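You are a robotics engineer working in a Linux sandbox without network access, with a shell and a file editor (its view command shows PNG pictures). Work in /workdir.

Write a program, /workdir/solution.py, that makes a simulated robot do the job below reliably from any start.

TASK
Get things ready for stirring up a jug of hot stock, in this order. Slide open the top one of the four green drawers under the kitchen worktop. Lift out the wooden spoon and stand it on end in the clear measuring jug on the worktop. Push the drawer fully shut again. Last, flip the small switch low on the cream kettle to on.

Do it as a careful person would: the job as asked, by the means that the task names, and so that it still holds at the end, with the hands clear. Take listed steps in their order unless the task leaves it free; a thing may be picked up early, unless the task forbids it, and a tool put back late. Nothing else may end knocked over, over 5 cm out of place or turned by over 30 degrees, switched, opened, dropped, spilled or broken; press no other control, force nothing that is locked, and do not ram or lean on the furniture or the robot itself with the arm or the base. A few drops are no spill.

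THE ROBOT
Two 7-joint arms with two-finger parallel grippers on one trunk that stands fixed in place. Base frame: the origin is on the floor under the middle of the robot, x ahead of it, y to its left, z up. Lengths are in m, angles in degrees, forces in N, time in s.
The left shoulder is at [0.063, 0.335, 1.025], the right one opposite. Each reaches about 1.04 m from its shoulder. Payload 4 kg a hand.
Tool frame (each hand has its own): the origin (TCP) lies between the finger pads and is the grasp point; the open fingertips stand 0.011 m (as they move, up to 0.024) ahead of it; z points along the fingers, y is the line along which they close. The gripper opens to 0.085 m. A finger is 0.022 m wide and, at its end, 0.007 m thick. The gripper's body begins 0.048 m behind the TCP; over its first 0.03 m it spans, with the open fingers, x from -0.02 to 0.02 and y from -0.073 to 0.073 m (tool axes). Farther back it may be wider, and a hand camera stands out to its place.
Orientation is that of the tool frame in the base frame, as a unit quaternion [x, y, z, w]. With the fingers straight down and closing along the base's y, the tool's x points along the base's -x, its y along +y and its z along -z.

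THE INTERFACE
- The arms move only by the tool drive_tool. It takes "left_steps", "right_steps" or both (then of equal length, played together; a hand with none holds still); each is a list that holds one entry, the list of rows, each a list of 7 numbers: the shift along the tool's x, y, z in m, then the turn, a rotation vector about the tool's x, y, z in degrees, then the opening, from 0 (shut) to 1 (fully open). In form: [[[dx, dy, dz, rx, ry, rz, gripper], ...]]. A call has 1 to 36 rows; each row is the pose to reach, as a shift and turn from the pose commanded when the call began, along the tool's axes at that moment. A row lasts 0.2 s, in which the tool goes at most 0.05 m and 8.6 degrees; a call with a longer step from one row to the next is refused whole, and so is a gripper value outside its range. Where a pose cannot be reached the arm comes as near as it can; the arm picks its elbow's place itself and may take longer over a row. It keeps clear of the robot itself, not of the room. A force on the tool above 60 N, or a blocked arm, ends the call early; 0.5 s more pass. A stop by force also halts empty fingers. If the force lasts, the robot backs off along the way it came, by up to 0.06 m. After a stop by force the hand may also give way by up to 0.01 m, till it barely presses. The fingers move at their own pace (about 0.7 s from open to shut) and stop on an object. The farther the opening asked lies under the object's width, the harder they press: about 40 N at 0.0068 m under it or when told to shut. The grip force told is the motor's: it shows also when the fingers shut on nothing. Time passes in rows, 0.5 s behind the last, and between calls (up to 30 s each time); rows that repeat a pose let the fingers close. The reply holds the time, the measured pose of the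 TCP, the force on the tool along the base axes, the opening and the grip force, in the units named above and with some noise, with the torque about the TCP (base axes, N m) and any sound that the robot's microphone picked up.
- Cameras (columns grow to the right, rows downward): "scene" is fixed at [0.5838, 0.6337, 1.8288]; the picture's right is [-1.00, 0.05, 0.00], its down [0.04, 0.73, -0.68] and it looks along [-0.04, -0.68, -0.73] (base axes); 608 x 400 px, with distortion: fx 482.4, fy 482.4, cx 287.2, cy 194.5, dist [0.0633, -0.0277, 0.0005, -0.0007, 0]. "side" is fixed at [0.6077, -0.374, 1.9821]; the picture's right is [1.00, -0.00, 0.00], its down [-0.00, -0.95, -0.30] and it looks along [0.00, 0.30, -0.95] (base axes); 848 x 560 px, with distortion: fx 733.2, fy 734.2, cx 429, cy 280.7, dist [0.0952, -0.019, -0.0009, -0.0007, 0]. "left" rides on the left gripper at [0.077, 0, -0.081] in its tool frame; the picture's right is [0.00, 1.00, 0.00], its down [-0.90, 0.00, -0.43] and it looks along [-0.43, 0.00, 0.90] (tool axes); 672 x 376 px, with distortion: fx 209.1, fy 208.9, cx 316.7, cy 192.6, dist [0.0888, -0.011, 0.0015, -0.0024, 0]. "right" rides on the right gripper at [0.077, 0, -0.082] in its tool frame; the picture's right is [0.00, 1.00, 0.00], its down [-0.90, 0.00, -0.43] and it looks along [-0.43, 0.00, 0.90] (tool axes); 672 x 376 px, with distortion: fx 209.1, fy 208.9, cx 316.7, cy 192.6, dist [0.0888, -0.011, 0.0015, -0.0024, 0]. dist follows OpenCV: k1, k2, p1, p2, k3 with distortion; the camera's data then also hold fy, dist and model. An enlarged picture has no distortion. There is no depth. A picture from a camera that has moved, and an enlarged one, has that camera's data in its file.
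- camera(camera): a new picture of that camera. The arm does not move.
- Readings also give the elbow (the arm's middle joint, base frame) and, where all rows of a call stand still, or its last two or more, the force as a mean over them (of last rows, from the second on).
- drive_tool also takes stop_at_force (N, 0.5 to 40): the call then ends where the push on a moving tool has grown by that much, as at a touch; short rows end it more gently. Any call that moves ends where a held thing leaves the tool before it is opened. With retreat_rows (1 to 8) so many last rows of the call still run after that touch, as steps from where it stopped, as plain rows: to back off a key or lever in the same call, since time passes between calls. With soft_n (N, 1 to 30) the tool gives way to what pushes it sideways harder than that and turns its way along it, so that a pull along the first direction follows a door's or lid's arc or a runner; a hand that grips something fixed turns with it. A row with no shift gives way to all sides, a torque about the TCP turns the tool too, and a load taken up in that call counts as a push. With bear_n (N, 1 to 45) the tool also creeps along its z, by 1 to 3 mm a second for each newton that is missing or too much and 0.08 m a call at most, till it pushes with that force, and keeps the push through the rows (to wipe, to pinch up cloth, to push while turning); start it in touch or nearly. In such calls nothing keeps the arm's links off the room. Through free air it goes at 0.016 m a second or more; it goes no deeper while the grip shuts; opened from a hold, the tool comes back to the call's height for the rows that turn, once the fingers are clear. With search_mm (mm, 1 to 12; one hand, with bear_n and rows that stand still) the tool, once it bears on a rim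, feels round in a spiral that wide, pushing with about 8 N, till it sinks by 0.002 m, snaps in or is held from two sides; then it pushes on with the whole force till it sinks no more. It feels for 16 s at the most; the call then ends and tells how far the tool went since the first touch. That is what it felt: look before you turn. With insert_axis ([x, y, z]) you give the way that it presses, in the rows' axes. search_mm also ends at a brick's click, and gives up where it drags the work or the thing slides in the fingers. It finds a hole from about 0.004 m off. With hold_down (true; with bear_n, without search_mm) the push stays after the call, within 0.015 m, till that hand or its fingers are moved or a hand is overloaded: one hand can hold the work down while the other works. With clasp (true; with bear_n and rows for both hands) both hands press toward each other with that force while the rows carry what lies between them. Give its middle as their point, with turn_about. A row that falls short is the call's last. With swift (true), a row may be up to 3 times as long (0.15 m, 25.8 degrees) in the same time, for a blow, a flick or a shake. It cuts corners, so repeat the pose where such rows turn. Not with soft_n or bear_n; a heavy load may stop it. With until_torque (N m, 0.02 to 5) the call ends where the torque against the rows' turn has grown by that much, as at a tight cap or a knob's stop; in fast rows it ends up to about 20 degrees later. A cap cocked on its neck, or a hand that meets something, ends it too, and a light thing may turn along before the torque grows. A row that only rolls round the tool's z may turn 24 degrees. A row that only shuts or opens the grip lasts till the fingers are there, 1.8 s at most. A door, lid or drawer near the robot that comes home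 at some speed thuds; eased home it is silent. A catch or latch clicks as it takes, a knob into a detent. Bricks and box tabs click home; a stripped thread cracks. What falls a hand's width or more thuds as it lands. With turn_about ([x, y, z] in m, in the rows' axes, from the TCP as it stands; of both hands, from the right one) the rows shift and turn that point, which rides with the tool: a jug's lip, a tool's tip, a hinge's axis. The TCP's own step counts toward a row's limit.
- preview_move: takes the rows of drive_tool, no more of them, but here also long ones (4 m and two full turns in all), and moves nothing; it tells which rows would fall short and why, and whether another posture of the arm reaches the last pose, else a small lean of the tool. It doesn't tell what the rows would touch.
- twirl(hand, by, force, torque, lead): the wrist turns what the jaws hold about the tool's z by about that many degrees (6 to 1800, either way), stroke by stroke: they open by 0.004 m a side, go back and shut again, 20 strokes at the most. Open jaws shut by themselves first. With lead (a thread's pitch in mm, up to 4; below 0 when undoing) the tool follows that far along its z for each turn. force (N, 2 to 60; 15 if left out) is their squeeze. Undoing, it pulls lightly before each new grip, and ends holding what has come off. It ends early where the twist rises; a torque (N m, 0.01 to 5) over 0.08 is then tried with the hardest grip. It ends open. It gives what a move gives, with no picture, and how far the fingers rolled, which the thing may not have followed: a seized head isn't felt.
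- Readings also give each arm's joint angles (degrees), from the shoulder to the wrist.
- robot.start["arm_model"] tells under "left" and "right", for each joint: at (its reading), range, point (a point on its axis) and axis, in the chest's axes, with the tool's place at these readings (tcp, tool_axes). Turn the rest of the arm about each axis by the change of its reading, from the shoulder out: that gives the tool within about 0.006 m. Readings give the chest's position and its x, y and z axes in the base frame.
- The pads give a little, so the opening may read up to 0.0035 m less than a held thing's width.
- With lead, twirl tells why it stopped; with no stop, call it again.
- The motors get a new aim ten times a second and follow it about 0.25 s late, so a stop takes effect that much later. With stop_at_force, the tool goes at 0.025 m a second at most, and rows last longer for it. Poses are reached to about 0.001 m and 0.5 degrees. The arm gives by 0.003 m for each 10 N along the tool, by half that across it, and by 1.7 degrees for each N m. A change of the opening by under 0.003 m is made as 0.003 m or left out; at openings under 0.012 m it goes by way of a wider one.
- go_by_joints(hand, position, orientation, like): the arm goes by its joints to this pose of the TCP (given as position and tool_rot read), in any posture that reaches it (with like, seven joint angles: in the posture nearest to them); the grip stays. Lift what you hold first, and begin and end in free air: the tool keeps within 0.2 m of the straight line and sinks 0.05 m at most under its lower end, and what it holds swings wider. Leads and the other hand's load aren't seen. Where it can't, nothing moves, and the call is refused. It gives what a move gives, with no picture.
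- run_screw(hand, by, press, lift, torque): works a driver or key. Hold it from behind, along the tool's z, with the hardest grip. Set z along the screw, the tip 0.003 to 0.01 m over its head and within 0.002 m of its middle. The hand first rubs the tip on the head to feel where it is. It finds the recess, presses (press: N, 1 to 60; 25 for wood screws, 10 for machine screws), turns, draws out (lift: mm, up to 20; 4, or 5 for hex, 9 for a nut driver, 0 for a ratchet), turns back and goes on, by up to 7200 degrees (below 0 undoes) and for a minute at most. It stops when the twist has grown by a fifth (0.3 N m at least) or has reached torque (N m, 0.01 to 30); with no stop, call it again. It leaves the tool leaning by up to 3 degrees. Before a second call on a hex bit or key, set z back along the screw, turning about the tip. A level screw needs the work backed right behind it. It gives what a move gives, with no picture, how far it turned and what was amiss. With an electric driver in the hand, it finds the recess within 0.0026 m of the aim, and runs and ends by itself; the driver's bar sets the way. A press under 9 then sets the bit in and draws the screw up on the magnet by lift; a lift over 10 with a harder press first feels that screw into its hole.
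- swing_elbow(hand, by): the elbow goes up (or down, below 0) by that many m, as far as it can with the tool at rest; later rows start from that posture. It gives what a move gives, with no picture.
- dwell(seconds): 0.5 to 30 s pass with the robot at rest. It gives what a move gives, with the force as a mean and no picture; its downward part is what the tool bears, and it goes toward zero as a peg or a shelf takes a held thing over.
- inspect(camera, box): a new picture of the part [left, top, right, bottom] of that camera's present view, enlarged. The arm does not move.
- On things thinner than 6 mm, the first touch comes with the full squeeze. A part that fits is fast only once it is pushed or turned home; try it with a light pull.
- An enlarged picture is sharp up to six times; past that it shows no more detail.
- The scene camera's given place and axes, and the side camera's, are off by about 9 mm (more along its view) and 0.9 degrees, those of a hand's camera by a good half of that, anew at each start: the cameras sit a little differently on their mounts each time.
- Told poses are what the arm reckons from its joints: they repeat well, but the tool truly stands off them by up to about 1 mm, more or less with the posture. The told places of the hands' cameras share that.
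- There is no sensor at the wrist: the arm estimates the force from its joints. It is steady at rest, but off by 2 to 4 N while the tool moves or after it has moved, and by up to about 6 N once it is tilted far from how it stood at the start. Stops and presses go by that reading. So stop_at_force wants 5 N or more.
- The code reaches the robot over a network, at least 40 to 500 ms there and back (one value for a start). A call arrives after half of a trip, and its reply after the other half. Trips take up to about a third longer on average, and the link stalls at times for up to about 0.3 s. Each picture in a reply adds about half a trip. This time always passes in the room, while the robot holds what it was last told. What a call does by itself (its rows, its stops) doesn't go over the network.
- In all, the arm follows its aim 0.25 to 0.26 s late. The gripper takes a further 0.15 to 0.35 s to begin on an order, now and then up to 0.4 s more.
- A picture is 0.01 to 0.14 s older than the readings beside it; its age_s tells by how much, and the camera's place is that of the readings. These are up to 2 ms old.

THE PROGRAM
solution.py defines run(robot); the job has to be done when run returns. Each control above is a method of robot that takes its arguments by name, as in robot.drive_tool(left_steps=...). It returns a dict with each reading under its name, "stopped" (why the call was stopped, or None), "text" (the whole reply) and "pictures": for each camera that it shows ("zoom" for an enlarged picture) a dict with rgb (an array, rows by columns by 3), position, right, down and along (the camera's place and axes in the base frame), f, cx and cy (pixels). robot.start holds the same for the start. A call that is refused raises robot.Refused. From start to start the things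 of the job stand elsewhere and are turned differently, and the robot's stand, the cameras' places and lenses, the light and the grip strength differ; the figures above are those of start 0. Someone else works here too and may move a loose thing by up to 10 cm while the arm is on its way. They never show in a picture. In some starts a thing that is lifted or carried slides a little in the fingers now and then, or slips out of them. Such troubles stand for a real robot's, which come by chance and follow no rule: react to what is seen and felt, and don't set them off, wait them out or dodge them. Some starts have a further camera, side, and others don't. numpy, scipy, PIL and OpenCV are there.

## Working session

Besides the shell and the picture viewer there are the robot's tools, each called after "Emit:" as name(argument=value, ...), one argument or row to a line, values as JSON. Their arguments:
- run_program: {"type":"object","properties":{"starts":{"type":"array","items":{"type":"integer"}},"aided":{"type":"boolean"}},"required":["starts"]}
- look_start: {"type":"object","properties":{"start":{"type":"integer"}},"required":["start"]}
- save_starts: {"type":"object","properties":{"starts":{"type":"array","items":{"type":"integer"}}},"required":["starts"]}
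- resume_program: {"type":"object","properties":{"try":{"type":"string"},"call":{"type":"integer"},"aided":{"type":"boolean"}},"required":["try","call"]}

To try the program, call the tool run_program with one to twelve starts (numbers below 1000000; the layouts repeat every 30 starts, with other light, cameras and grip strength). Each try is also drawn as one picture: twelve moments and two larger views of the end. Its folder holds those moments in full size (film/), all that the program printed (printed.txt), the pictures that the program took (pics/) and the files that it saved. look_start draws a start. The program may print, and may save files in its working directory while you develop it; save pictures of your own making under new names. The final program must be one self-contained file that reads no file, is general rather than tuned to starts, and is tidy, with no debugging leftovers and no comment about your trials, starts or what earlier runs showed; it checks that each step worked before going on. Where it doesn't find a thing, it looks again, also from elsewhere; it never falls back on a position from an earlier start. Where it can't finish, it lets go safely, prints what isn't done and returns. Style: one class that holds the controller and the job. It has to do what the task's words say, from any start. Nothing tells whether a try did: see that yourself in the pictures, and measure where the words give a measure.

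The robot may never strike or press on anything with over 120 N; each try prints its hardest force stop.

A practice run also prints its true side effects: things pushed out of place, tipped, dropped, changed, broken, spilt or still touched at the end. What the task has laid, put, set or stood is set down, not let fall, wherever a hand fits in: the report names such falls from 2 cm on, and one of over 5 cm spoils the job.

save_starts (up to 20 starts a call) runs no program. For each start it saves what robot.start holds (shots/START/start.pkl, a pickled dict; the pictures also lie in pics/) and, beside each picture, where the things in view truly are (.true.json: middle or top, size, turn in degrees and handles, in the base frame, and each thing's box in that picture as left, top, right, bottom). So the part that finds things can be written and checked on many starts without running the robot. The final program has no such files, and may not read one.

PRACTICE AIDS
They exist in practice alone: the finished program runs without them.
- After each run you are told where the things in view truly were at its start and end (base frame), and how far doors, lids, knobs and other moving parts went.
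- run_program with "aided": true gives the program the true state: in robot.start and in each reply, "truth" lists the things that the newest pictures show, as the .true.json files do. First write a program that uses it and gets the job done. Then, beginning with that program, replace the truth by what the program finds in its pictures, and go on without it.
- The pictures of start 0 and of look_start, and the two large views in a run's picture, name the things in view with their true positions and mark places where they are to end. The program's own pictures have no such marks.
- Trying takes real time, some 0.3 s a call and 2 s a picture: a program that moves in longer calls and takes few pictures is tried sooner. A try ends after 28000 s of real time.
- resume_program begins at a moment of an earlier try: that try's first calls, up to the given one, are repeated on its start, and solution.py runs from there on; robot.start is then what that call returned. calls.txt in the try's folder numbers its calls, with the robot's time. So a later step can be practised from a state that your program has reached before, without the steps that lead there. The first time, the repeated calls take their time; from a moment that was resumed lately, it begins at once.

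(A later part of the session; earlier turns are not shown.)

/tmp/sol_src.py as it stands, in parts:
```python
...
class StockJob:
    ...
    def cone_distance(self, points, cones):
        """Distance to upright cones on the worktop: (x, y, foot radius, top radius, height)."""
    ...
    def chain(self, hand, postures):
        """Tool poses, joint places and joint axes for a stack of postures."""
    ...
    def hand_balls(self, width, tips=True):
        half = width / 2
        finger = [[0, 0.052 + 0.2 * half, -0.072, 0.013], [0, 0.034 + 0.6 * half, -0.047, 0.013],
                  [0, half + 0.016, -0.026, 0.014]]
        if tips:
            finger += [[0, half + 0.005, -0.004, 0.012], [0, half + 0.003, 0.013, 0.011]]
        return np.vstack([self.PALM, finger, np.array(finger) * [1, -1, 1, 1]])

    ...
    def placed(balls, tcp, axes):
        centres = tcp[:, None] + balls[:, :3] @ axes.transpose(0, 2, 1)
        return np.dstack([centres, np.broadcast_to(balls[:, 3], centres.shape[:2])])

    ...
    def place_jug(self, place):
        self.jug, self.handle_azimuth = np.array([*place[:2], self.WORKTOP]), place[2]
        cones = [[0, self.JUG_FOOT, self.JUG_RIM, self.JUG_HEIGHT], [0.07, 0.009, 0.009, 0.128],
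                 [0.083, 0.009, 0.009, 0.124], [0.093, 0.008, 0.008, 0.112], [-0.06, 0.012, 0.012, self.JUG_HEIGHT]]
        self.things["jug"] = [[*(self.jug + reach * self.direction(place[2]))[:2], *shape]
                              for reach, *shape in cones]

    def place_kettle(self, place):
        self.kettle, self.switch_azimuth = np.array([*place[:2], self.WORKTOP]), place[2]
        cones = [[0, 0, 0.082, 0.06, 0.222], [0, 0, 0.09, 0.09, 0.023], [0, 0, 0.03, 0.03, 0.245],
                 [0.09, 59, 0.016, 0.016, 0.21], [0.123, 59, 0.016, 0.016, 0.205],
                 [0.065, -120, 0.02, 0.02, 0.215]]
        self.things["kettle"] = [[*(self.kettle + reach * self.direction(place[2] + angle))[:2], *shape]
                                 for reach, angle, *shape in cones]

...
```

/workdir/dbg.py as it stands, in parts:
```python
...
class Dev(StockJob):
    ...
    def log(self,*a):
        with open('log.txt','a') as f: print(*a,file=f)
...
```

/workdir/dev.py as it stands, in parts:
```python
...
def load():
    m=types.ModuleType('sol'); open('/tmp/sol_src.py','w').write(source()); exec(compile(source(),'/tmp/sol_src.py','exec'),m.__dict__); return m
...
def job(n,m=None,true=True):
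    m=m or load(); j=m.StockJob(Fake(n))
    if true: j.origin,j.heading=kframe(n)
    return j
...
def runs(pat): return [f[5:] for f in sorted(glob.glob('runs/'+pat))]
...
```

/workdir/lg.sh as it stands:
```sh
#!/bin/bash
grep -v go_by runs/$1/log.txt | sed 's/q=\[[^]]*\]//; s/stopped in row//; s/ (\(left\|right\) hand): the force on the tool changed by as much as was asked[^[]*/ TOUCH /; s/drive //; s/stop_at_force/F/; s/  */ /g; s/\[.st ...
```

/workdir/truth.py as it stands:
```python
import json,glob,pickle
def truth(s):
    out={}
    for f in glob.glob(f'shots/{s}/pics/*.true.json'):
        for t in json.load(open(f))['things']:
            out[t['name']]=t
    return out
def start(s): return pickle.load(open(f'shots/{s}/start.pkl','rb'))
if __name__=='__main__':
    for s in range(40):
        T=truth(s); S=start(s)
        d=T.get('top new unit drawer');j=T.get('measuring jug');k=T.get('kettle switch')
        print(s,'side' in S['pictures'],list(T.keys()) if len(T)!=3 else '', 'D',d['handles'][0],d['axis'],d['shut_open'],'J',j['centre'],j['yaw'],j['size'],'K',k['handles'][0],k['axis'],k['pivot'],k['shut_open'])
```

Emit:
run_program(
  starts=[91,95,96,92,93,99,108,64,67,68,70,83],
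  aided=false,
)

```text
start 91: the program ran to its end; ended at 336 s after 141 calls; force stops 0; side effects: none; picture: runs/022_start91/film.png
truly, at the start (base frame, m): top new unit drawer middle [0.834, 0.332, 0.778], slid to 0.0 (shut 0.0, open 0.475); measuring jug middle [0.903, 0.012, 0.982], turned 135.0 degrees; kettle switch middle [0.939, 0.136, 0.948], turned to 0.0 degrees (shut 0.0, open 14.0); microwave power dial middle [0.355, 0.506, 1.104], turned to 180.0 degrees (shut 0.0, open 180.0); microwave timer dial middle [0.355, 0.506, 1.007], turned to 0.0 degrees (shut 0.0, open 300.0); mug middle [0.515, 0.444, 0.957], turned -105.0 degrees
truly, at the end (base frame, m): top new unit drawer middle [0.834, 0.332, 0.778], slid to 0.0 (shut 0.0, open 0.475); wooden spoon middle [0.913, -0.05, 1.057], turned 90.0 degrees; measuring jug middle [0.903, 0.012, 0.982], turned 135.0 degrees; kettle switch middle [0.939, 0.137, 0.939], turned to 14.0 degrees (shut 0.0, open 14.0); microwave door middle [0.212, 0.687, 1.051], turned to 0.0 degrees (shut 0.0, open 100.0); grout float middle [0.071, -0.806, 0.855], turned 129.0 degrees; microwave power dial middle [0.355, 0.506, 1.104], turned to 180.0 degrees (shut 0.0, open 180.0); side plate middle [0.379, 0.775, 1.19], turned 135.0 degrees; slice of bread middle [0.379, 0.776, 1.193]; microwave timer dial middle [0.355, 0.506, 1.007], turned to 0.0 degrees (shut 0.0, open 300.0); microwave turntable middle [0.335, 0.798, 0.958], turned to 0.0 degrees (shut 0.0, open 90.0)
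truly, parts that move: top new unit drawer slides from 0 (shut) to 475 (open) mm: 0 at the start, 0 to 458 on the way, 0 at the end; kettle switch turns from 0 (shut) to 14 (open) degrees: 0 at the start, 0 to 14 on the way, 14 at the end; microwave power dial turns from 0 (shut) to 180 (open) degrees: 180 at the start, 180 to 180 on the way, 180 at the end; microwave timer dial turns from 0 (shut) to 300 (open) degrees: 0 at the start, 0 to 0 on the way, 0 at the end; kettle lid turns from 0 (shut) to 82 (open) degrees: -0 at the start, -0 to -0 on the way, -0 at the end; toaster lever slides from 0 (shut) to 76 (open) mm: -0 at the start, -0 to -0 on the way, -0 at the end; toaster browning dial turns from 0 (shut) to 250 (open) degrees: 100 at the start, 100 to 100 on the way, 100 at the end; toaster cancel button slides from 0 (shut) to 2 (open) mm: -0 at the start, -0 to -0 on the way, -0 at the end
The spoon stands in the jug, the drawer is shut and the kettle is on.

start 95: the program ran to its end; ended at 485 s after 208 calls; force stops 0; side effects: none; picture: runs/022_start95/film.png
truly, at the start (base frame, m): top new unit drawer middle [0.693, 0.332, 0.778], slid to 0.0 (shut 0.0, open 0.475); measuring jug middle [0.762, 0.012, 0.982], turned 135.0 degrees; kettle switch middle [0.798, 0.136, 0.948], turned to 0.0 degrees (shut 0.0, open 14.0); toaster browning dial middle [0.537, 0.325, 0.948], turned to 100.0 degrees (shut 0.0, open 250.0); microwave power dial middle [0.214, 0.506, 1.104], turned to 180.0 degrees (shut 0.0, open 180.0); toaster cancel button middle [0.497, 0.37, 0.948], slid to -0.0 (shut 0.0, open 0.002); teaspoon middle [0.585, 0.19, 0.917], turned 145.0 degrees; mug middle [0.373, 0.444, 0.957], turned -105.0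 degrees; toaster lever middle [0.593, 0.424, 1.036], slid to -0.0 (shut 0.0, open 0.076); microwave timer dial middle [0.214, 0.506, 1.007], turned to 0.0 degrees (shut 0.0, open 300.0)
truly, at the end (base frame, m): top new unit drawer middle [0.693, 0.332, 0.778], slid to 0.0 (shut 0.0, open 0.475); wooden spoon middle [0.774, -0.05, 1.057], turned 94.0 degrees; measuring jug middle [0.762, 0.012, 0.982], turned 135.0 degrees; kettle switch middle [0.798, 0.137, 0.939], turned to 14.0 degrees (shut 0.0, open 14.0); grout float middle [-0.071, -0.806, 0.855], turned 129.0 degrees; microwave door middle [0.071, 0.687, 1.051], turned to 0.0 degrees (shut 0.0, open 100.0)
truly, parts that move: top new unit drawer slides from 0 (shut) to 475 (open) mm: 0 at the start, 0 to 270.1 on the way, 0 at the end; kettle switch turns from 0 (shut) to 14 (open) degrees: 0 at the start, 0 to 14 on the way, 14 at the end; toaster browning dial turns from 0 (shut) to 250 (open) degrees: 100 at the start, 100 to 100 on the way, 100 at the end; microwave power dial turns from 0 (shut) to 180 (open) degrees: 180 at the start, 180 to 180 on the way, 180 at the end; toaster cancel button slides from 0 (shut) to 2 (open) mm: -0 at the start, -0 to -0 on the way, -0 at the end; toaster lever slides from 0 (shut) to 76 (open) mm: -0 at the start, -0 to -0 on the way, -0 at the end; microwave timer dial turns from 0 (shut) to 300 (open) degrees: 0 at the start, 0 to 0 on the way, 0 at the end; kettle lid turns from 0 (shut) to 82 (open) degrees: -0 at the start, -0 to -0 on the way, -0 at the end
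The spoon stands in the jug, the drawer is shut and the kettle is on.

start 96: the program ran to its end; ended at 317 s after 133 calls; force stops 0; side effects: none; picture: runs/022_start96/film.png
truly, at the start (base frame, m): top new unit drawer middle [1.025, 0.146, 0.778], slid to 0.0 (shut 0.0, open 0.475); measuring jug middle [0.847, -0.13, 0.982], turned 90.0 degrees; kettle switch middle [0.96, -0.068, 0.948], turned to 0.0 degrees (shut 0.0, open 14.0)
truly, at the end (base frame, m): top new unit drawer middle [1.025, 0.146, 0.778], slid to 0.0 (shut 0.0, open 0.475); wooden spoon middle [0.804, -0.172, 1.057], turned 44.0 degrees; measuring jug middle [0.847, -0.13, 0.982], turned 90.0 degrees; kettle switch middle [0.961, -0.067, 0.939], turned to 14.0 degrees (shut 0.0, open 14.0)
truly, parts that move: top new unit drawer slides from 0 (shut) to 475 (open) mm: 0 at the start, 0 to 455.3 on the way, 0 at the end; kettle switch turns from 0 (shut) to 14 (open) degrees: 0 at the start, 0 to 14 on the way, 14 at the end; kettle lid turns from 0 (shut) to 82 (open) degrees: -0 at the start, -0 to -0 on the way, -0 at the end; toaster browning dial turns from 0 (shut) to 250 (open) degrees: 100 at the start, 100 to 100 on the way, 100 at the end; microwave power dial turns from 0 (shut) to 180 (open) degrees: 180 at the start, 180 to 180 on the way, 180 at the end; microwave timer dial turns from 0 (shut) to 300 (open) degrees: 0 at the start, 0 to 0 on the way, 0 at the end; kitchen scale tare button slides from 0 (shut) to 2 (open) mm: -0 at the start, -0 to -0 on the way, -0 at the end; washing machine soap drawer slides from 0 (shut) to 200 (open) mm: 0 at the start, 0 to 0 on the way, 0 at the end
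The spoon stands in the jug, the drawer is shut and the kettle is on.

start 92: the program ran to its end; ended at 576 s after 219 calls; force stops 0; side effects: none; picture: runs/022_start92/film.png
truly, at the start (base frame, m): top new unit drawer middle [0.65, -0.658, 0.778], slid to 0.0 (shut 0.0, open 0.475); measuring jug middle [0.33, -0.726, 0.982], turned 45.0 degrees; kettle switch middle [0.454, -0.763, 0.948], turned to 0.0 degrees (shut 0.0, open 14.0); teaspoon middle [0.508, -0.55, 0.917], turned 55.0 degrees
truly, at the end (base frame, m): top new unit drawer middle [0.65, -0.658, 0.778], slid to 0.0001 (shut 0.0, open 0.475); wooden spoon middle [0.271, -0.723, 1.057], turned -14.0 degrees; measuring jug middle [0.33, -0.726, 0.982], turned 45.0 degrees; kettle switch middle [0.455, -0.763, 0.939], turned to 14.0 degrees (shut 0.0, open 14.0)
truly, parts that move: top new unit drawer slides from 0 (shut) to 475 (open) mm: 0 at the start, 0 to 274 on the way, 0.1 at the end; kettle switch turns from 0 (shut) to 14 (open) degrees: 0 at the start, 0 to 14 on the way, 14 at the end; toaster browning dial turns from 0 (shut) to 250 (open) degrees: 100 at the start, 100 to 100 on the way, 100 at the end; toaster cancel button slides from 0 (shut) to 2 (open) mm: -0 at the start, -0 to -0 on the way, -0 at the end; kettle lid turns from 0 (shut) to 82 (open) degrees: -0 at the start, -0 to -0 on the way, -0 at the end; kitchen scale tare button slides from 0 (shut) to 2 (open) mm: -0 at the start, -0 to -0 on the way, -0 at the end; washing machine soap drawer slides from 0 (shut) to 200 (open) mm: 0 at the start, 0 to 0 on the way, 0 at the end; second new unit drawer slides from 0 (shut) to 475 (open) mm: 0 at the start, 0 to 0 on the way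, 0 at the end
The spoon stands in the jug, the drawer is shut and the kettle is on.

start 93: the program ran to its end; ended at 359 s after 137 calls; force stops 0; side effects: none; picture: runs/022_start93/film.png
truly, at the start (base frame, m): top new unit drawer middle [0.725, 0.045, 0.778], slid to 0.0 (shut 0.0, open 0.475); measuring jug middle [0.547, -0.23, 0.982], turned 90.0 degrees; kettle switch middle [0.66, -0.168, 0.948], turned to 0.0 degrees (shut 0.0, open 14.0); teaspoon middle [0.548, 0.02, 0.917], turned 100.0 degrees; toaster browning dial middle [0.61, 0.15, 0.948], turned to 100.0 degrees (shut 0.0, open 250.0); toaster cancel button middle [0.613, 0.21, 0.948], slid to -0.0 (shut 0.0, open 0.002); toaster lever middle [0.719, 0.18, 1.036], slid to -0.0 (shut 0.0, open 0.076); microwave power dial middle [0.508, 0.507, 1.104], turned to 180.0 degrees (shut 0.0, open 180.0); mug middle [0.578, 0.35, 0.957], turned -150.0 degrees; kettle lid middle [0.734, -0.086, 1.125], turned to -0.0 degrees (shut 0.0, open 82.0)
truly, at the end (base frame, m): top new unit drawer middle [0.725, 0.045, 0.778], slid to 0.0 (shut 0.0, open 0.475); wooden spoon middle [0.501, -0.268, 1.058], turned 30.0 degrees; measuring jug middle [0.547, -0.23, 0.982], turned 90.0 degrees; kettle switch middle [0.661, -0.167, 0.939], turned to 14.0 degrees (shut 0.0, open 14.0)
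truly, parts that move: top new unit drawer slides from 0 (shut) to 475 (open) mm: 0 at the start, 0 to 335 on the way, 0 at the end; kettle switch turns from 0 (shut) to 14 (open) degrees: 0 at the start, 0 to 14 on the way, 14 at the end; toaster browning dial turns from 0 (shut) to 250 (open) degrees: 100 at the start, 100 to 100 on the way, 100 at the end; toaster cancel button slides from 0 (shut) to 2 (open) mm: -0 at the start, -0 to -0 on the way, -0 at the end; toaster lever slides from 0 (shut) to 76 (open) mm: -0 at the start, -0 to -0 on the way, -0 at the end; microwave power dial turns from 0 (shut) to 180 (open) degrees: 180 at the start, 180 to 180 on the way, 180 at the end; kettle lid turns from 0 (shut) to 82 (open) degrees: -0 at the start, -0 to -0 on the way, -0 at the end; kitchen scale tare button slides from 0 (shut) to 2 (open) mm: -0 at the start, -0 to -0 on the way, -0 at the end
The spoon stands in the jug, the drawer is shut and the kettle is on.

start 99: the program ran to its end; ended at 334 s after 146 calls; force stops 0; side effects: none; picture: runs/022_start99/film.png
truly, at the start (base frame, m): top new unit drawer middle [0.686, -0.552, 0.778], slid to 0.0 (shut 0.0, open 0.475); measuring jug middle [0.365, -0.62, 0.982], turned 45.0 degrees; kettle switch middle [0.489, -0.657, 0.948], turned to 0.0 degrees (shut 0.0, open 14.0); teaspoon middle [0.543, -0.444, 0.917], turned 55.0 degrees; kettle lid middle [0.599, -0.65, 1.125], turned to -0.0 degrees (shut 0.0, open 82.0)
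truly, at the end (base frame, m): top new unit drawer middle [0.686, -0.552, 0.778], slid to 0.0 (shut 0.0, open 0.475); wooden spoon middle [0.311, -0.607, 1.056], turned -27.0 degrees; measuring jug middle [0.365, -0.62, 0.982], turned 45.0 degrees; kettle switch middle [0.49, -0.656, 0.939], turned to 14.0 degrees (shut 0.0, open 14.0); grout float middle [-0.453, 0.212, 0.855], turned 39.0 degrees
truly, parts that move: top new unit drawer slides from 0 (shut) to 475 (open) mm: 0 at the start, 0 to 254.1 on the way, 0 at the end; kettle switch turns from 0 (shut) to 14 (open) degrees: 0 at the start, 0 to 14 on the way, 14 at the end; kettle lid turns from 0 (shut) to 82 (open) degrees: -0 at the start, -0 to -0 on the way, -0 at the end; kitchen scale tare button slides from 0 (shut) to 2 (open) mm: -0 at the start, -0 to -0 on the way, -0 at the end; toaster browning dial turns from 0 (shut) to 250 (open) degrees: 100 at the start, 100 to 100 on the way, 100 at the end; right new wall cupboard cupboard door turns from 0 (shut) to 94 (open) degrees: 0 at the start, 0 to 0 on the way, 0 at the end; toaster cancel button slides from 0 (shut) to 2 (open) mm: -0 at the start, -0 to -0 on the way, -0 at the end; second new unit drawer slides from 0 (shut) to 475 (open) mm: 0 at the start, 0 to 0 on the way, 0 at the end
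The spoon stands in the jug, the drawer is shut and the kettle is on.

start 108: the program ran to its end; ended at 364 s after 151 calls; force stops 0; side effects: none; picture: runs/022_start108/film.png
truly, at the start (base frame, m): top new unit drawer middle [0.693, 0.332, 0.778], slid to 0.0 (shut 0.0, open 0.475); measuring jug middle [0.762, 0.012, 0.982], turned 135.0 degrees; kettle switch middle [0.798, 0.136, 0.948], turned to 0.0 degrees (shut 0.0, open 14.0); toaster browning dial middle [0.537, 0.325, 0.948], turned to 100.0 degrees (shut 0.0, open 250.0); microwave power dial middle [0.214, 0.506, 1.104], turned to 180.0 degrees (shut 0.0, open 180.0); toaster cancel button middle [0.497, 0.37, 0.948], slid to -0.0 (shut 0.0, open 0.002); teaspoon middle [0.585, 0.19, 0.917], turned 145.0 degrees; mug middle [0.373, 0.444, 0.957], turned -105.0 degrees; toaster lever middle [0.593, 0.424, 1.036], slid to -0.0 (shut 0.0, open 0.076); microwave timer dial middle [0.214, 0.506, 1.007], turned to 0.0 degrees (shut 0.0, open 300.0)
truly, at the end (base frame, m): top new unit drawer middle [0.693, 0.332, 0.778], slid to 0.0 (shut 0.0, open 0.475); wooden spoon middle [0.776, -0.05, 1.057], turned 85.0 degrees; measuring jug middle [0.762, 0.012, 0.982], turned 135.0 degrees; kettle switch middle [0.798, 0.137, 0.939], turned to 14.0 degrees (shut 0.0, open 14.0); grout float middle [-0.071, -0.806, 0.855], turned 129.0 degrees
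truly, parts that move: top new unit drawer slides from 0 (shut) to 475 (open) mm: 0 at the start, 0 to 263.3 on the way, 0 at the end; kettle switch turns from 0 (shut) to 14 (open) degrees: 0 at the start, 0 to 14 on the way, 14 at the end; toaster browning dial turns from 0 (shut) to 250 (open) degrees: 100 at the start, 100 to 100 on the way, 100 at the end; microwave power dial turns from 0 (shut) to 180 (open) degrees: 180 at the start, 180 to 180 on the way, 180 at the end; toaster cancel button slides from 0 (shut) to 2 (open) mm: -0 at the start, -0 to -0 on the way, -0 at the end; toaster lever slides from 0 (shut) to 76 (open) mm: -0 at the start, -0 to -0 on the way, -0 at the end; microwave timer dial turns from 0 (shut) to 300 (open) degrees: 0 at the start, 0 to 0 on the way, 0 at the end; kettle lid turns from 0 (shut) to 82 (open) degrees: -0 at the start, -0 to -0 on the way, -0 at the end
The spoon stands in the jug, the drawer is shut and the kettle is on.

start 64: the program ran to its end; ended at 332 s after 133 calls; force stops 0; side effects: none; picture: runs/022_start64/film.png
truly, at the start (base frame, m): top new unit drawer middle [0.975, 0.095, 0.778], slid to 0.0 (shut 0.0, open 0.475); measuring jug middle [0.797, -0.18, 0.982], turned 90.0 degrees; kettle switch middle [0.91, -0.118, 0.948], turned to 0.0 degrees (shut 0.0, open 14.0)
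truly, at the end (base frame, m): top new unit drawer middle [0.975, 0.095, 0.778], slid to 0.0 (shut 0.0, open 0.475); wooden spoon middle [0.757, -0.227, 1.057], turned 37.0 degrees; measuring jug middle [0.797, -0.18, 0.982], turned 90.0 degrees; kettle switch middle [0.911, -0.117, 0.939], turned to 14.0 degrees (shut 0.0, open 14.0)
truly, parts that move: top new unit drawer slides from 0 (shut) to 475 (open) mm: 0 at the start, 0 to 457.6 on the way, 0 at the end; kettle switch turns from 0 (shut) to 14 (open) degrees: 0 at the start, 0 to 14 on the way, 14 at the end; kettle lid turns from 0 (shut) to 82 (open) degrees: -0 at the start, -0 to -0 on the way, -0 at the end; toaster browning dial turns from 0 (shut) to 250 (open) degrees: 100 at the start, 100 to 100 on the way, 100 at the end; toaster lever slides from 0 (shut) to 76 (open) mm: -0 at the start, -0 to -0 on the way, -0 at the end; toaster cancel button slides from 0 (shut) to 2 (open) mm: -0 at the start, -0 to -0 on the way, -0 at the end; microwave power dial turns from 0 (shut) to 180 (open) degrees: 180 at the start, 180 to 180 on the way, 180 at the end; microwave timer dial turns from 0 (shut) to 300 (open) degrees: 0 at the start, 0 to 0 on the way, 0 at the end
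The spoon stands in the jug, the drawer is shut and the kettle is on.

start 67: the program ran to its end; ended at 314 s after 127 calls; force stops 0; side effects: none; picture: runs/022_start67/film.png
truly, at the start (base frame, m): top new unit drawer middle [0.925, 0.145, 0.778], slid to 0.0 (shut 0.0, open 0.475); measuring jug middle [0.747, -0.13, 0.982], turned 90.0 degrees; kettle switch middle [0.86, -0.068, 0.948], turned to 0.0 degrees (shut 0.0, open 14.0)
truly, at the end (base frame, m): top new unit drawer middle [0.925, 0.145, 0.778], slid to 0.0001 (shut 0.0, open 0.475); wooden spoon middle [0.712, -0.182, 1.057], turned 49.0 degrees; measuring jug middle [0.747, -0.13, 0.982], turned 90.0 degrees; kettle switch middle [0.861, -0.067, 0.939], turned to 14.0 degrees (shut 0.0, open 14.0)
truly, parts that move: top new unit drawer slides from 0 (shut) to 475 (open) mm: 0 at the start, 0 to 457.3 on the way, 0.1 at the end; kettle switch turns from 0 (shut) to 14 (open) degrees: 0 at the start, 0 to 14 on the way, 14 at the end; kettle lid turns from 0 (shut) to 82 (open) degrees: -0 at the start, -0 to -0 on the way, -0 at the end; toaster browning dial turns from 0 (shut) to 250 (open) degrees: 100 at the start, 100 to 100 on the way, 100 at the end; toaster lever slides from 0 (shut) to 76 (open) mm: -0 at the start, -0 to -0 on the way, -0 at the end; toaster cancel button slides from 0 (shut) to 2 (open) mm: -0 at the start, -0 to -0 on the way, -0 at the end; microwave power dial turns from 0 (shut) to 180 (open) degrees: 180 at the start, 180 to 180 on the way, 180 at the end; microwave timer dial turns from 0 (shut) to 300 (open) degrees: 0 at the start, 0 to 0 on the way, 0 at the end
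The spoon stands in the jug, the drawer is shut and the kettle is on.

start 68: the program ran to its end; ended at 301 s after 126 calls; force stops 0; side effects: none; picture: runs/022_start68/film.png
truly, at the start (base frame, m): top new unit drawer middle [0.834, 0.332, 0.778], slid to 0.0 (shut 0.0, open 0.475); measuring jug middle [0.903, 0.012, 0.982], turned 135.0 degrees; kettle switch middle [0.939, 0.136, 0.948], turned to 0.0 degrees (shut 0.0, open 14.0); microwave power dial middle [0.355, 0.506, 1.104], turned to 180.0 degrees (shut 0.0, open 180.0); microwave timer dial middle [0.355, 0.506, 1.007], turned to 0.0 degrees (shut 0.0, open 300.0)
truly, at the end (base frame, m): top new unit drawer middle [0.834, 0.332, 0.778], slid to 0.0 (shut 0.0, open 0.475); wooden spoon middle [0.904, -0.048, 1.057], turned 83.0 degrees; measuring jug middle [0.903, 0.012, 0.982], turned 135.0 degrees; kettle switch middle [0.939, 0.137, 0.939], turned to 14.0 degrees (shut 0.0, open 14.0); microwave door middle [0.212, 0.687, 1.051], turned to 0.0 degrees (shut 0.0, open 100.0); grout float middle [0.071, -0.806, 0.855], turned 129.0 degrees; microwave power dial middle [0.355, 0.506, 1.104], turned to 180.0 degrees (shut 0.0, open 180.0); side plate middle [0.379, 0.775, 1.19], turned 135.0 degrees; slice of bread middle [0.379, 0.776, 1.193]; microwave timer dial middle [0.355, 0.506, 1.007], turned to 0.0 degrees (shut 0.0, open 300.0)
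truly, parts that move: top new unit drawer slides from 0 (shut) to 475 (open) mm: 0 at the start, 0 to 461.3 on the way, 0 at the end; kettle switch turns from 0 (shut) to 14 (open) degrees: 0 at the start, 0 to 14 on the way, 14 at the end; microwave power dial turns from 0 (shut) to 180 (open) degrees: 180 at the start, 180 to 180 on the way, 180 at the end; microwave timer dial turns from 0 (shut) to 300 (open) degrees: 0 at the start, 0 to 0 on the way, 0 at the end; kettle lid turns from 0 (shut) to 82 (open) degrees: -0 at the start, -0 to -0 on the way, -0 at the end; toaster lever slides from 0 (shut) to 76 (open) mm: -0 at the start, -0 to -0 on the way, -0 at the end; toaster browning dial turns from 0 (shut) to 250 (open) degrees: 100 at the start, 100 to 100 on the way, 100 at the end; toaster cancel button slides from 0 (shut) to 2 (open) mm: -0 at the start, -0 to -0 on the way, -0 at the end
The spoon stands in the jug, the drawer is shut and the kettle is on.

start 70: the program ran to its end; ended at 439 s after 162 calls; force stops 0; side effects: none; picture: runs/022_start70/film.png
truly, at the start (base frame, m): top new unit drawer middle [0.875, 0.095, 0.778], slid to 0.0 (shut 0.0, open 0.475); measuring jug middle [0.697, -0.18, 0.982], turned 90.0 degrees; kettle switch middle [0.81, -0.118, 0.948], turned to 0.0 degrees (shut 0.0, open 14.0)
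truly, at the end (base frame, m): top new unit drawer middle [0.875, 0.095, 0.778], slid to 0.0 (shut 0.0, open 0.475); wooden spoon middle [0.658, -0.228, 1.058], turned 33.0 degrees; measuring jug middle [0.697, -0.18, 0.982], turned 90.0 degrees; kettle switch middle [0.811, -0.117, 0.939], turned to 14.0 degrees (shut 0.0, open 14.0)
truly, parts that move: top new unit drawer slides from 0 (shut) to 475 (open) mm: 0 at the start, 0 to 459.8 on the way, 0 at the end; kettle switch turns from 0 (shut) to 14 (open) degrees: 0 at the start, 0 to 14 on the way, 14 at the end; kettle lid turns from 0 (shut) to 82 (open) degrees: -0 at the start, -0 to -0 on the way, -0 at the end; toaster browning dial turns from 0 (shut) to 250 (open) degrees: 100 at the start, 100 to 100 on the way, 100 at the end; toaster lever slides from 0 (shut) to 76 (open) mm: -0 at the start, -0 to -0 on the way, -0 at the end; toaster cancel button slides from 0 (shut) to 2 (open) mm: -0 at the start, -0 to -0 on the way, -0 at the end; microwave power dial turns from 0 (shut) to 180 (open) degrees: 180 at the start, 180 to 180 on the way, 180 at the end; microwave timer dial turns from 0 (shut) to 300 (open) degrees: 0 at the start, 0 to 0 on the way, 0 at the end
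The spoon stands in the jug, the drawer is shut and the kettle is on.

start 83: the program ran to its end; ended at 346 s after 138 calls; force stops 0; side effects: none; picture: runs/022_start83/film.png
truly, at the start (base frame, m): top new unit drawer middle [0.975, -0.005, 0.778], slid to 0.0 (shut 0.0, open 0.475); measuring jug middle [0.797, -0.28, 0.982], turned 90.0 degrees; kettle switch middle [0.91, -0.218, 0.948], turned to 0.0 degrees (shut 0.0, open 14.0)
truly, at the end (base frame, m): top new unit drawer middle [0.975, -0.005, 0.778], slid to 0.0 (shut 0.0, open 0.475); wooden spoon middle [0.762, -0.338, 1.056], turned 48.0 degrees; measuring jug middle [0.796, -0.285, 0.982], turned 91.0 degrees; kettle switch middle [0.911, -0.217, 0.939], turned to 14.0 degrees (shut 0.0, open 14.0); grout float middle [-0.37, -0.27, 0.855], turned 84.0 degrees
truly, parts that move: top new unit drawer slides from 0 (shut) to 475 (open) mm: 0 at the start, 0 to 455.9 on the way, 0 at the end; kettle switch turns from 0 (shut) to 14 (open) degrees: 0 at the start, 0 to 14 on the way, 14 at the end; kettle lid turns from 0 (shut) to 82 (open) degrees: -0 at the start, -0 to -0 on the way, -0 at the end; toaster browning dial turns from 0 (shut) to 250 (open) degrees: 100 at the start, 100 to 100 on the way, 100 at the end; toaster cancel button slides from 0 (shut) to 2 (open) mm: -0 at the start, -0 to -0 on the way, -0 at the end; toaster lever slides from 0 (shut) to 76 (open) mm: -0 at the start, -0 to -0 on the way, -0 at the end; kitchen scale tare button slides from 0 (shut) to 2 (open) mm: -0 at the start, -0 to -0 on the way, -0 at the end; second new unit drawer slides from 0 (shut) to 475 (open) mm: 0 at the start, 0 to 0 on the way, 0 at the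 end
The spoon stands in the jug, the drawer is shut and the kettle is on.
```

```bash
cd /workdir && rm -rf src_bak5 && cp -r src src_bak5; python sm.py '022_*'; ./lg.sh 022_start83 130 | sed -n '/bring_over/,/shut_drawer/p'
```

```text
022_108 v133 fr(.62) j(.068,-.291,.51) k.79 d.263 dragr.263 liftr.08 SLIP liftr.08 held(-2,.83) j(.066,-.291,.41) lean20@-139 REF REF d.0 bar(.0016,.89) j(.07,-.29,.43) k.76 L189 REF REF t364.1
022_64 v227 fr(.73) j(.069,-.29,.5) k.71 NOWAY:open_drawer d.458 liftl.08 held(-7,.73) held(0,.7) j(.067,-.29,.44) lean20@-141 NOWAY:shut_drawer d.001 bar(-.0022,.9) j(.069,-.289,.45) k.72 L210 t331.4
022_67 v231 fr(.73) j(.068,-.287,.49) k.77 d.458 liftr.08 held(0,.73) j(.069,-.291,.47) lean20@-133 d.001 bar(-.0023,.87) j(.067,-.287,.49) k.78 L189 t313.7
022_68 v207 REF fr(.56) j(.067,-.29,.5) k.77 d.459 liftr.08 held(-0,.79) j(.066,-.29,.43) lean18@-140 d.0 bar(.0,.84) j(.067,-.289,.42) k.74 L191 t301.2
022_70 v290 fr(.8) j(.069,-.29,.51) k.71 d.459 dragr.04 liftr.08 dragr.2 liftr.08 held(-5,.72) NOWAY:watch_spoon held(-1,.86) j(.068,-.288,.45) lean20@-146 d.0 bar(-.0005,.93) j(.069,-.289,.44) k.71 L218 t438.6
022_83 v239 fr(.69) j(.068,-.285,.46) k.75 d.458 liftr.08 held(1,.78) j(.069,-.282,.57) lean22@-131 d.0 bar(-.003,.83) j(.066,-.286,.39) k.76 L-1 L-4 j(.065,-.29,.41) k.74 REF L184 t345.8
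022_91 v304 fr(.63) j(.068,-.288,.51) k.72 d.459 liftr.08 SLIP liftr.08 REF held(1,.79) j(.068,-.287,.46) lean22@-135 d.001 bar(-.0013,.91) j(.069,-.287,.46) k.63 L224 t336.3
022_92 v240 fr(.65) j(.069,-.29,.47) k.7 d.273 dragr.024 liftr.06 SLIP lean38@148 lean8@147 dragr.16 dragr.024 dragr.016 liftr.08 held(-0,.58) j(.066,-.29,.49) lean18@-149 d.0 bar(.002,.92) j(.074,-.292,.4) k.66 L216 t575.5
022_93 v191 fr(.67) j(.068,-.29,.44) k.66 d.333 liftl.08 held(-1,.69) j(.071,-.287,.31) lean18@-148 d.0 bar(-.001,.83) j(.07,-.287,.4) k.62 L203 t358.9
022_95 v224 fr(.56) j(.069,-.292,.49) k.71 d.264 d.269 dragl.024 dragl.024 dragl.04 liftl.08 NOWAY:watch_spoon held(-1,.77) j(.069,-.291,.34) REF REF lean20@-131 d.0 bar(.001,.87) j(.069,-.29,.38) k.64 L204 t485.4
022_96 v181 fr(.65) j(.066,-.289,.47) k.73 d.457 raker.17 liftl.08 REF held(2,.74) j(.068,-.29,.41) lean20@-135 d.002 bar(-.0054,.89) j(.066,-.289,.41) k.72 L190 t317.1
022_99 v211 fr(.81) j(.069,-.289,.48) k.68 d.254 dragr.263 liftr.08 held(1,.74) j(.07,-.291,.36) lean18@-166 d.0 bar(-.001,.95) j(.067,-.289,.46) k.74 L209 t333.9
>> bring_over_jug
>> watch_spoon
>> match ('shape',1,[.763,.006,-.002],.78)
>> match ('jug_body',1,[.069,-.282,.0],.57)
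>> lower_into_jug
 #68 t=182.0 r p=[ .054 -.272 1.178] F=[ .5 -.5 .4] w=.0124 {'F': 5} 
 #69 t=185.5 r p=[ .052 -.273 1.135] F=[ .1 -.3 1.9] w=.0121 {'F': 5} 14 TOUCH [ as far along as the tool got"]
 #70 t=186.4 r p=[ .052 -.273 1.137] F=[ .1 -.6 -1. ] w=.0121 
 #71 t=188.2 r p=[ .014 -.319 1.13 ] F=[-.8 -1.1 -.3] w=.0121 
 #72 t=190.2 r p=[ .015 -.319 1.13 ] F=[-.3 -.6 .1] w=.0597 
 #73 t=191.8 r p=[-.04 -.279 1.148] F=[ .3 -1. -.4] w=.0597 
>> spoon_stands
 #76 t=198.8 r p=[-.04 -.279 1.148] F=[ .8 -.8 . ] w=.0852 
>> match ('<lambda>',2,[231.375,.005,.002],.65)
>> standing_spoon ([.001,-.366,1.194],[.24,.28,-.93],'')
>> shut_drawer
```

```bash
cd /workdir && grep -h -B4 -A3 'left the tool' runs/022_start92/log.txt | sed 's/q=\[[^]]*\]//' | cut -c1-230; echo; grep -h -B1 'left the tool' runs/0*/log.txt | sed 's/q=\[[^]]*\]//; s/  */ /g' | cut -c1-150; ./lg.sh 022_start83 150 | sed -n '/press_switch/,$p'
```

```text
  #76 t=193.4 drive r p=[-0.056  0.053  0.786] F=[1.1 0.3 0.6] w=0.0359   {'stop_at_force': 8}  
  #77 t=195.2 drive r p=[-0.055  0.053  0.786] F=[1.5 0.6 0.4] w=0.0125     
  #78 t=199.2 drive r p=[-0.128  0.052  0.936] F=[-0.4 -1.3  0.6] w=0.0125     
>> bring_over_jug
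  #79 t=201.8 go_by r p=[-0.033  0.071  1.005] F=[-0.2  0.5  2.1] w=0.0  16.0  stopped (right hand): the held thing left the tool; the commanded pose is now the measured one ['heard: thud', 'stopped (right hand): the held thing le
  #80 t=204.7 go_by r p=[ 0.059 -0.164  1.307] F=[1.7 1.3 0.4] w=0.0  2.0   
  #81 t=209.2 go_by r p=[ 0.063 -0.271  1.341] F=[-1.6  1.2  2.1] w=0.0  1.0   
>> spoon_stands

 #48 t=96.6 drive l p=[-0.098 -0.073 0.788] F=[0.5 0.2 0.1] w=0.012 
 #49 t=98.1 drive l p=[-0.098 -0.073 0.824] F=[-0.4 -0.4 -2.2] w=0.0 stopped in row 5 (left hand): the held thing left the tool; the commanded pose is
--
 #64 t=124.6 drive l p=[-0.1 -0.074 0.787] F=[-0.8 0.6 0.1] w=0.0125 
 #65 t=126.4 drive l p=[-0.1 -0.075 0.846] F=[-0.6 -0.4 0.1] w=0.0 stopped in row 6 (left hand): the held thing left the tool; the commanded pose is n
--
 #198 t=476.2 drive r p=[-0.011 -0.049 0.782] F=[ 0.3 -1.9 1.7] w=0.0812 
 #199 t=478.4 drive r p=[-0.008 -0.05 0.79 ] F=[-1.1 -2.3 3. ] w=0.0 stopped in row 2 (right hand): the held thing left the tool; the commanded pose i
--
 #63 t=167.5 drive l p=[-0.166 0.026 0.786] F=[-0. 0.2 -0.7] w=0.0124 
 #64 t=170.0 drive l p=[-0.166 0.026 0.901] F=[ 0.6 -2.5 -1.2] w=0.0 stopped in row 10 (left hand): the held thing left the tool; the commanded pose i
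--
 #66 t=161.9 drive r p=[-0.101 -0.073 0.786] F=[ 1.4 -1.3 1.5] w=0.0124 
 #67 t=163.8 drive r p=[-0.103 -0.073 0.864] F=[-1.1 -0.6 -0.1] w=0.0 stopped in row 7 (right hand): the held thing left the tool; the commanded pose 
--
 #57 t=135.0 drive r p=[-0.092 0.076 0.787] F=[0.4 1.3 1.6] w=0.0119 
 #58 t=137.0 drive r p=[-0.093 0.076 0.854] F=[0.2 0.9 0.6] w=0.0 stopped in row 7 (right hand): the held thing left the tool; the commanded pose is n
--
>> bring_over_jug
 #79 t=201.8 go_by r p=[-0.033 0.071 1.005] F=[-0.2 0.5 2.1] w=0.0 16.0 stopped (right hand): the held thing left the tool; the commanded pose is now 
>> press_switch
 #104 t=271.1 r p=[-.064 -.268 1.262] F=[-1.2 -. -.3] w=.0 
 #108 t=279.5 r p=[ .145 -.188 1.001] F=[-.3 -1.2 -.2] w=.0 {'F': 8} 9 TOUCH [ as far along as the tool got"]
 #109 t=280.7 r p=[ .123 -.169 1.016] F=[ . -.2 .2] w=.0 
>> lamp_is_lit
 #110 t=282.9 r p=[ .122 -.169 1.015] F=[-.1 -. .2] w=.0852 
>> lamp_glow -1.0
>> lamp_glow -4.0
>> look_at_worktop_again
>> match ('jug_body',2,[.065,-.29,.0],.41)
>> match ('kettle_body',2,[.25,-.124,.0],.74)
>> press_switch
 #120 t=304.3 r p=[-.067 -.269 1.261] F=[-.2 -. -2.4] w=.0 
 #126 t=318.7 r p=[ .167 -.206 .991] F=[-.6 -1. .4] w=.0 {'F': 8} 
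 #127 t=321.4 r p=[ .166 -.206 .963] F=[-.4 .1 -.3] w=.0 {'F': 30.0} ['heard: click']
 #128 t=323.2 r p=[ .167 -.206 .991] F=[-.7 -.1 -1.1] w=.0 {'F': 40.0} 
 #129 t=324.8 r p=[ .129 -.175 1.026] F=[-.2 -.1 .1] w=.0 
>> lamp_is_lit
 #130 t=327.4 r p=[ .129 -.175 1.026] F=[-.7 -.6 .6] w=.0852 
>> lamp_glow 184.0
>> cpu 28 t 345.8
```

View /workdir/runs/022_start92/film.png

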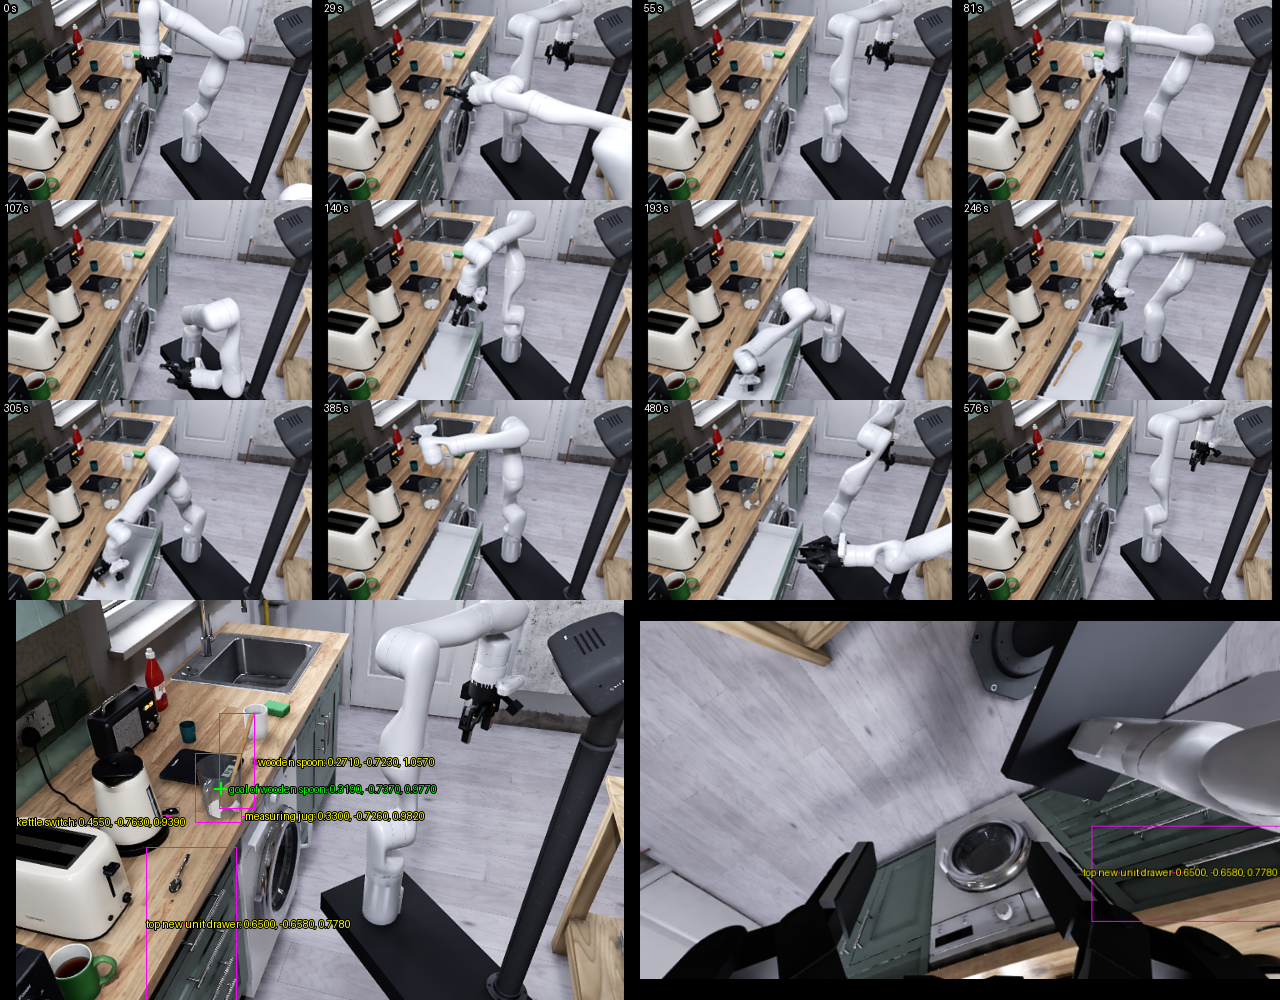

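```bash
cd /workdir && sed -n '/press_switch/,/lamp_is/p' runs/022_start83/log.txt | head -9 | cut -c1-125; grep "lambda" runs/022_*/log.txt | sed 's/.*start//; s/log.txt.*lambda>., //' | tr '\n' ' '; cat > t38.py <<'E'
from dev import *
import re,sys
m=load(); np.set_printoptions(precision=3,suppress=True,linewidth=150); X,Y,Z=np.eye(3)
for r in runs(sys.argv[1]):
    n=int(r.split('start')[1]); j=job(n%30,m); t=truth(n%30)
    j.place_jug([.05,-.237,90] if n%30==27 else [.067,-.29,90]); j.place_kettle([.252,-.128,-130])
    L=open(f'runs/{r}/log.txt').read().split('>> press_switch')[1:]
    for part in L:
        rows=[l for l in part.split('>> lamp')[0].split('\n') if 'q=[' in l]
        k=next(i for i,l in enumerate(rows) if "'stop_at_force': 8" in l); out=[]
        for l in rows[k-1:k+2]:
            h='left' if ' l p=' in l else 'right'; q=np.array(eval(re.search(r'q=(\[[^]]*\])',l)[1]),float)
            tcp,ax,pl,_=j.chain(h,q[None]); P=np.array(re.search(r'p=\[([^]]*)\]',l)[1].split(),float)
            b=j.placed(j.hand_balls(0,False),P[None],ax)[0]
            g=[j.cone_distance(b[:,:3],j.things[k_])-b[:,3] for k_ in('jug','kettle')]
            out.append(' '.join(f'{x.min()*1000:.0f}@{x.argmin()}' for x in g))
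        z=ax[0][:,2]; print(r[4:],h[0],f'az{np.degrees(np.arctan2(z[1],z[0])):.0f} p{np.degrees(np.arcsin(-z[2])):.0f}',' | '.join(out))
E
python t38.py '022_*'
```

```text
>> press_switch
  #104 t=271.1 drive r p=[-0.064 -0.268  1.262] F=[-1.2 -0.  -0.3] w=0.0 q=[4, 13, 2, 66, -7, 60, -66]    
  #105 t=273.5 go_by r p=[ 0.022 -0.202  1.105] F=[-0.2 -0.1 -0.7] w=0.0 q=[20, 34, 6, 58, 16, 59, -65] 1.0   
  #106 t=275.6 go_by r p=[ 0.063 -0.083  0.969] F=[ 1.  -0.8 -1.5] w=0.0 q=[36, 55, 10, 51, 39, 58, -64] 1.0   
  #107 t=277.1 go_by r p=[ 0.123 -0.168  1.015] F=[ 0.8 -1.2 -1.9] w=0.0 q=[36, 61, 20, 44, 50, 60, -60] 2.0   
  #108 t=279.5 drive r p=[ 0.145 -0.188  1.001] F=[-0.3 -1.2 -0.2] w=0.0 q=[33, 64, 20, 40, 49, 58, -59]  {'stop_at_force': 8
  #109 t=280.7 drive r p=[ 0.123 -0.169  1.016] F=[ 0.  -0.2  0.2] w=0.0 q=[36, 61, 20, 44, 49, 60, -61]    
>> lamp_is_lit
>> press_switch
108/2, [231.562, 0.007, -0.005], 0.64) 64/2, [219.188, 0.001, 0.001], 0.64) 67/2, [228.75, 0.001, -0.001], 0.63) 68/2, [215.812, -0.003, 0.001], 0.66) 70/2, [221.062, 0.002, -0.006], 0.66) 83/2, [231.375, 0.005, 0.002], 0.65) 91/2, [227.812, 0.004, 0.0], 0.68) 92/2, [164.812, 0.043, -0.045], 0.21) 92/3, [85.5, 0.024, 0.037], 0.14) 92/2, [209.25, -0.003, -0.0], 0.67) 93/2, [209.438, -0.004, -0.0], 0.7) 95/2, [229.125, -0.001, -0.001], 0.72) 96/2, [215.625, -0.007, 0.005], 0.64) 99/2, [195.562, -0.003, -0.002], 0.51) start108 l az-45 p37 32@16 43@14 | 16@15 14@13 | 17@15 11@13
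start64 l az-51 p26 53@17 40@14 | 13@7 13@14 | 11@7 10@14
start67 l az-49 p25 50@17 43@14 | 10@7 15@14 | 9@7 14@14
start68 l az-46 p35 34@16 44@14 | 13@15 17@13 | 16@15 14@13
start70 r az-40 p36 30@16 49@14 | 12@7 17@13 | 11@7 15@13
start83 r az-41 p26 23@13 56@17 | 11@12 36@17 | 22@13 56@17
start83 r az-40 p36 30@16 51@14 | 13@15 20@13 | 14@2 18@13
start91 l az-46 p35 36@16 42@14 | 19@15 11@13 | 19@15 9@13
start92 r az-26 p84 42@13 18@15 | 14@12 11@15 | 15@12 10@15
start93 r az105 p48 38@16 26@12 | 19@15 23@12 | 22@15 21@13
start95 l az-40 p36 31@16 48@14 | 9@7 17@13 | 10@7 16@13
start96 l az-44 p25 40@17 52@14 | 3@7 22@14 | 1@7 18@13
start99 r az91 p26 30@16 82@7 | 14@8 34@7 | 18@8 32@7
```

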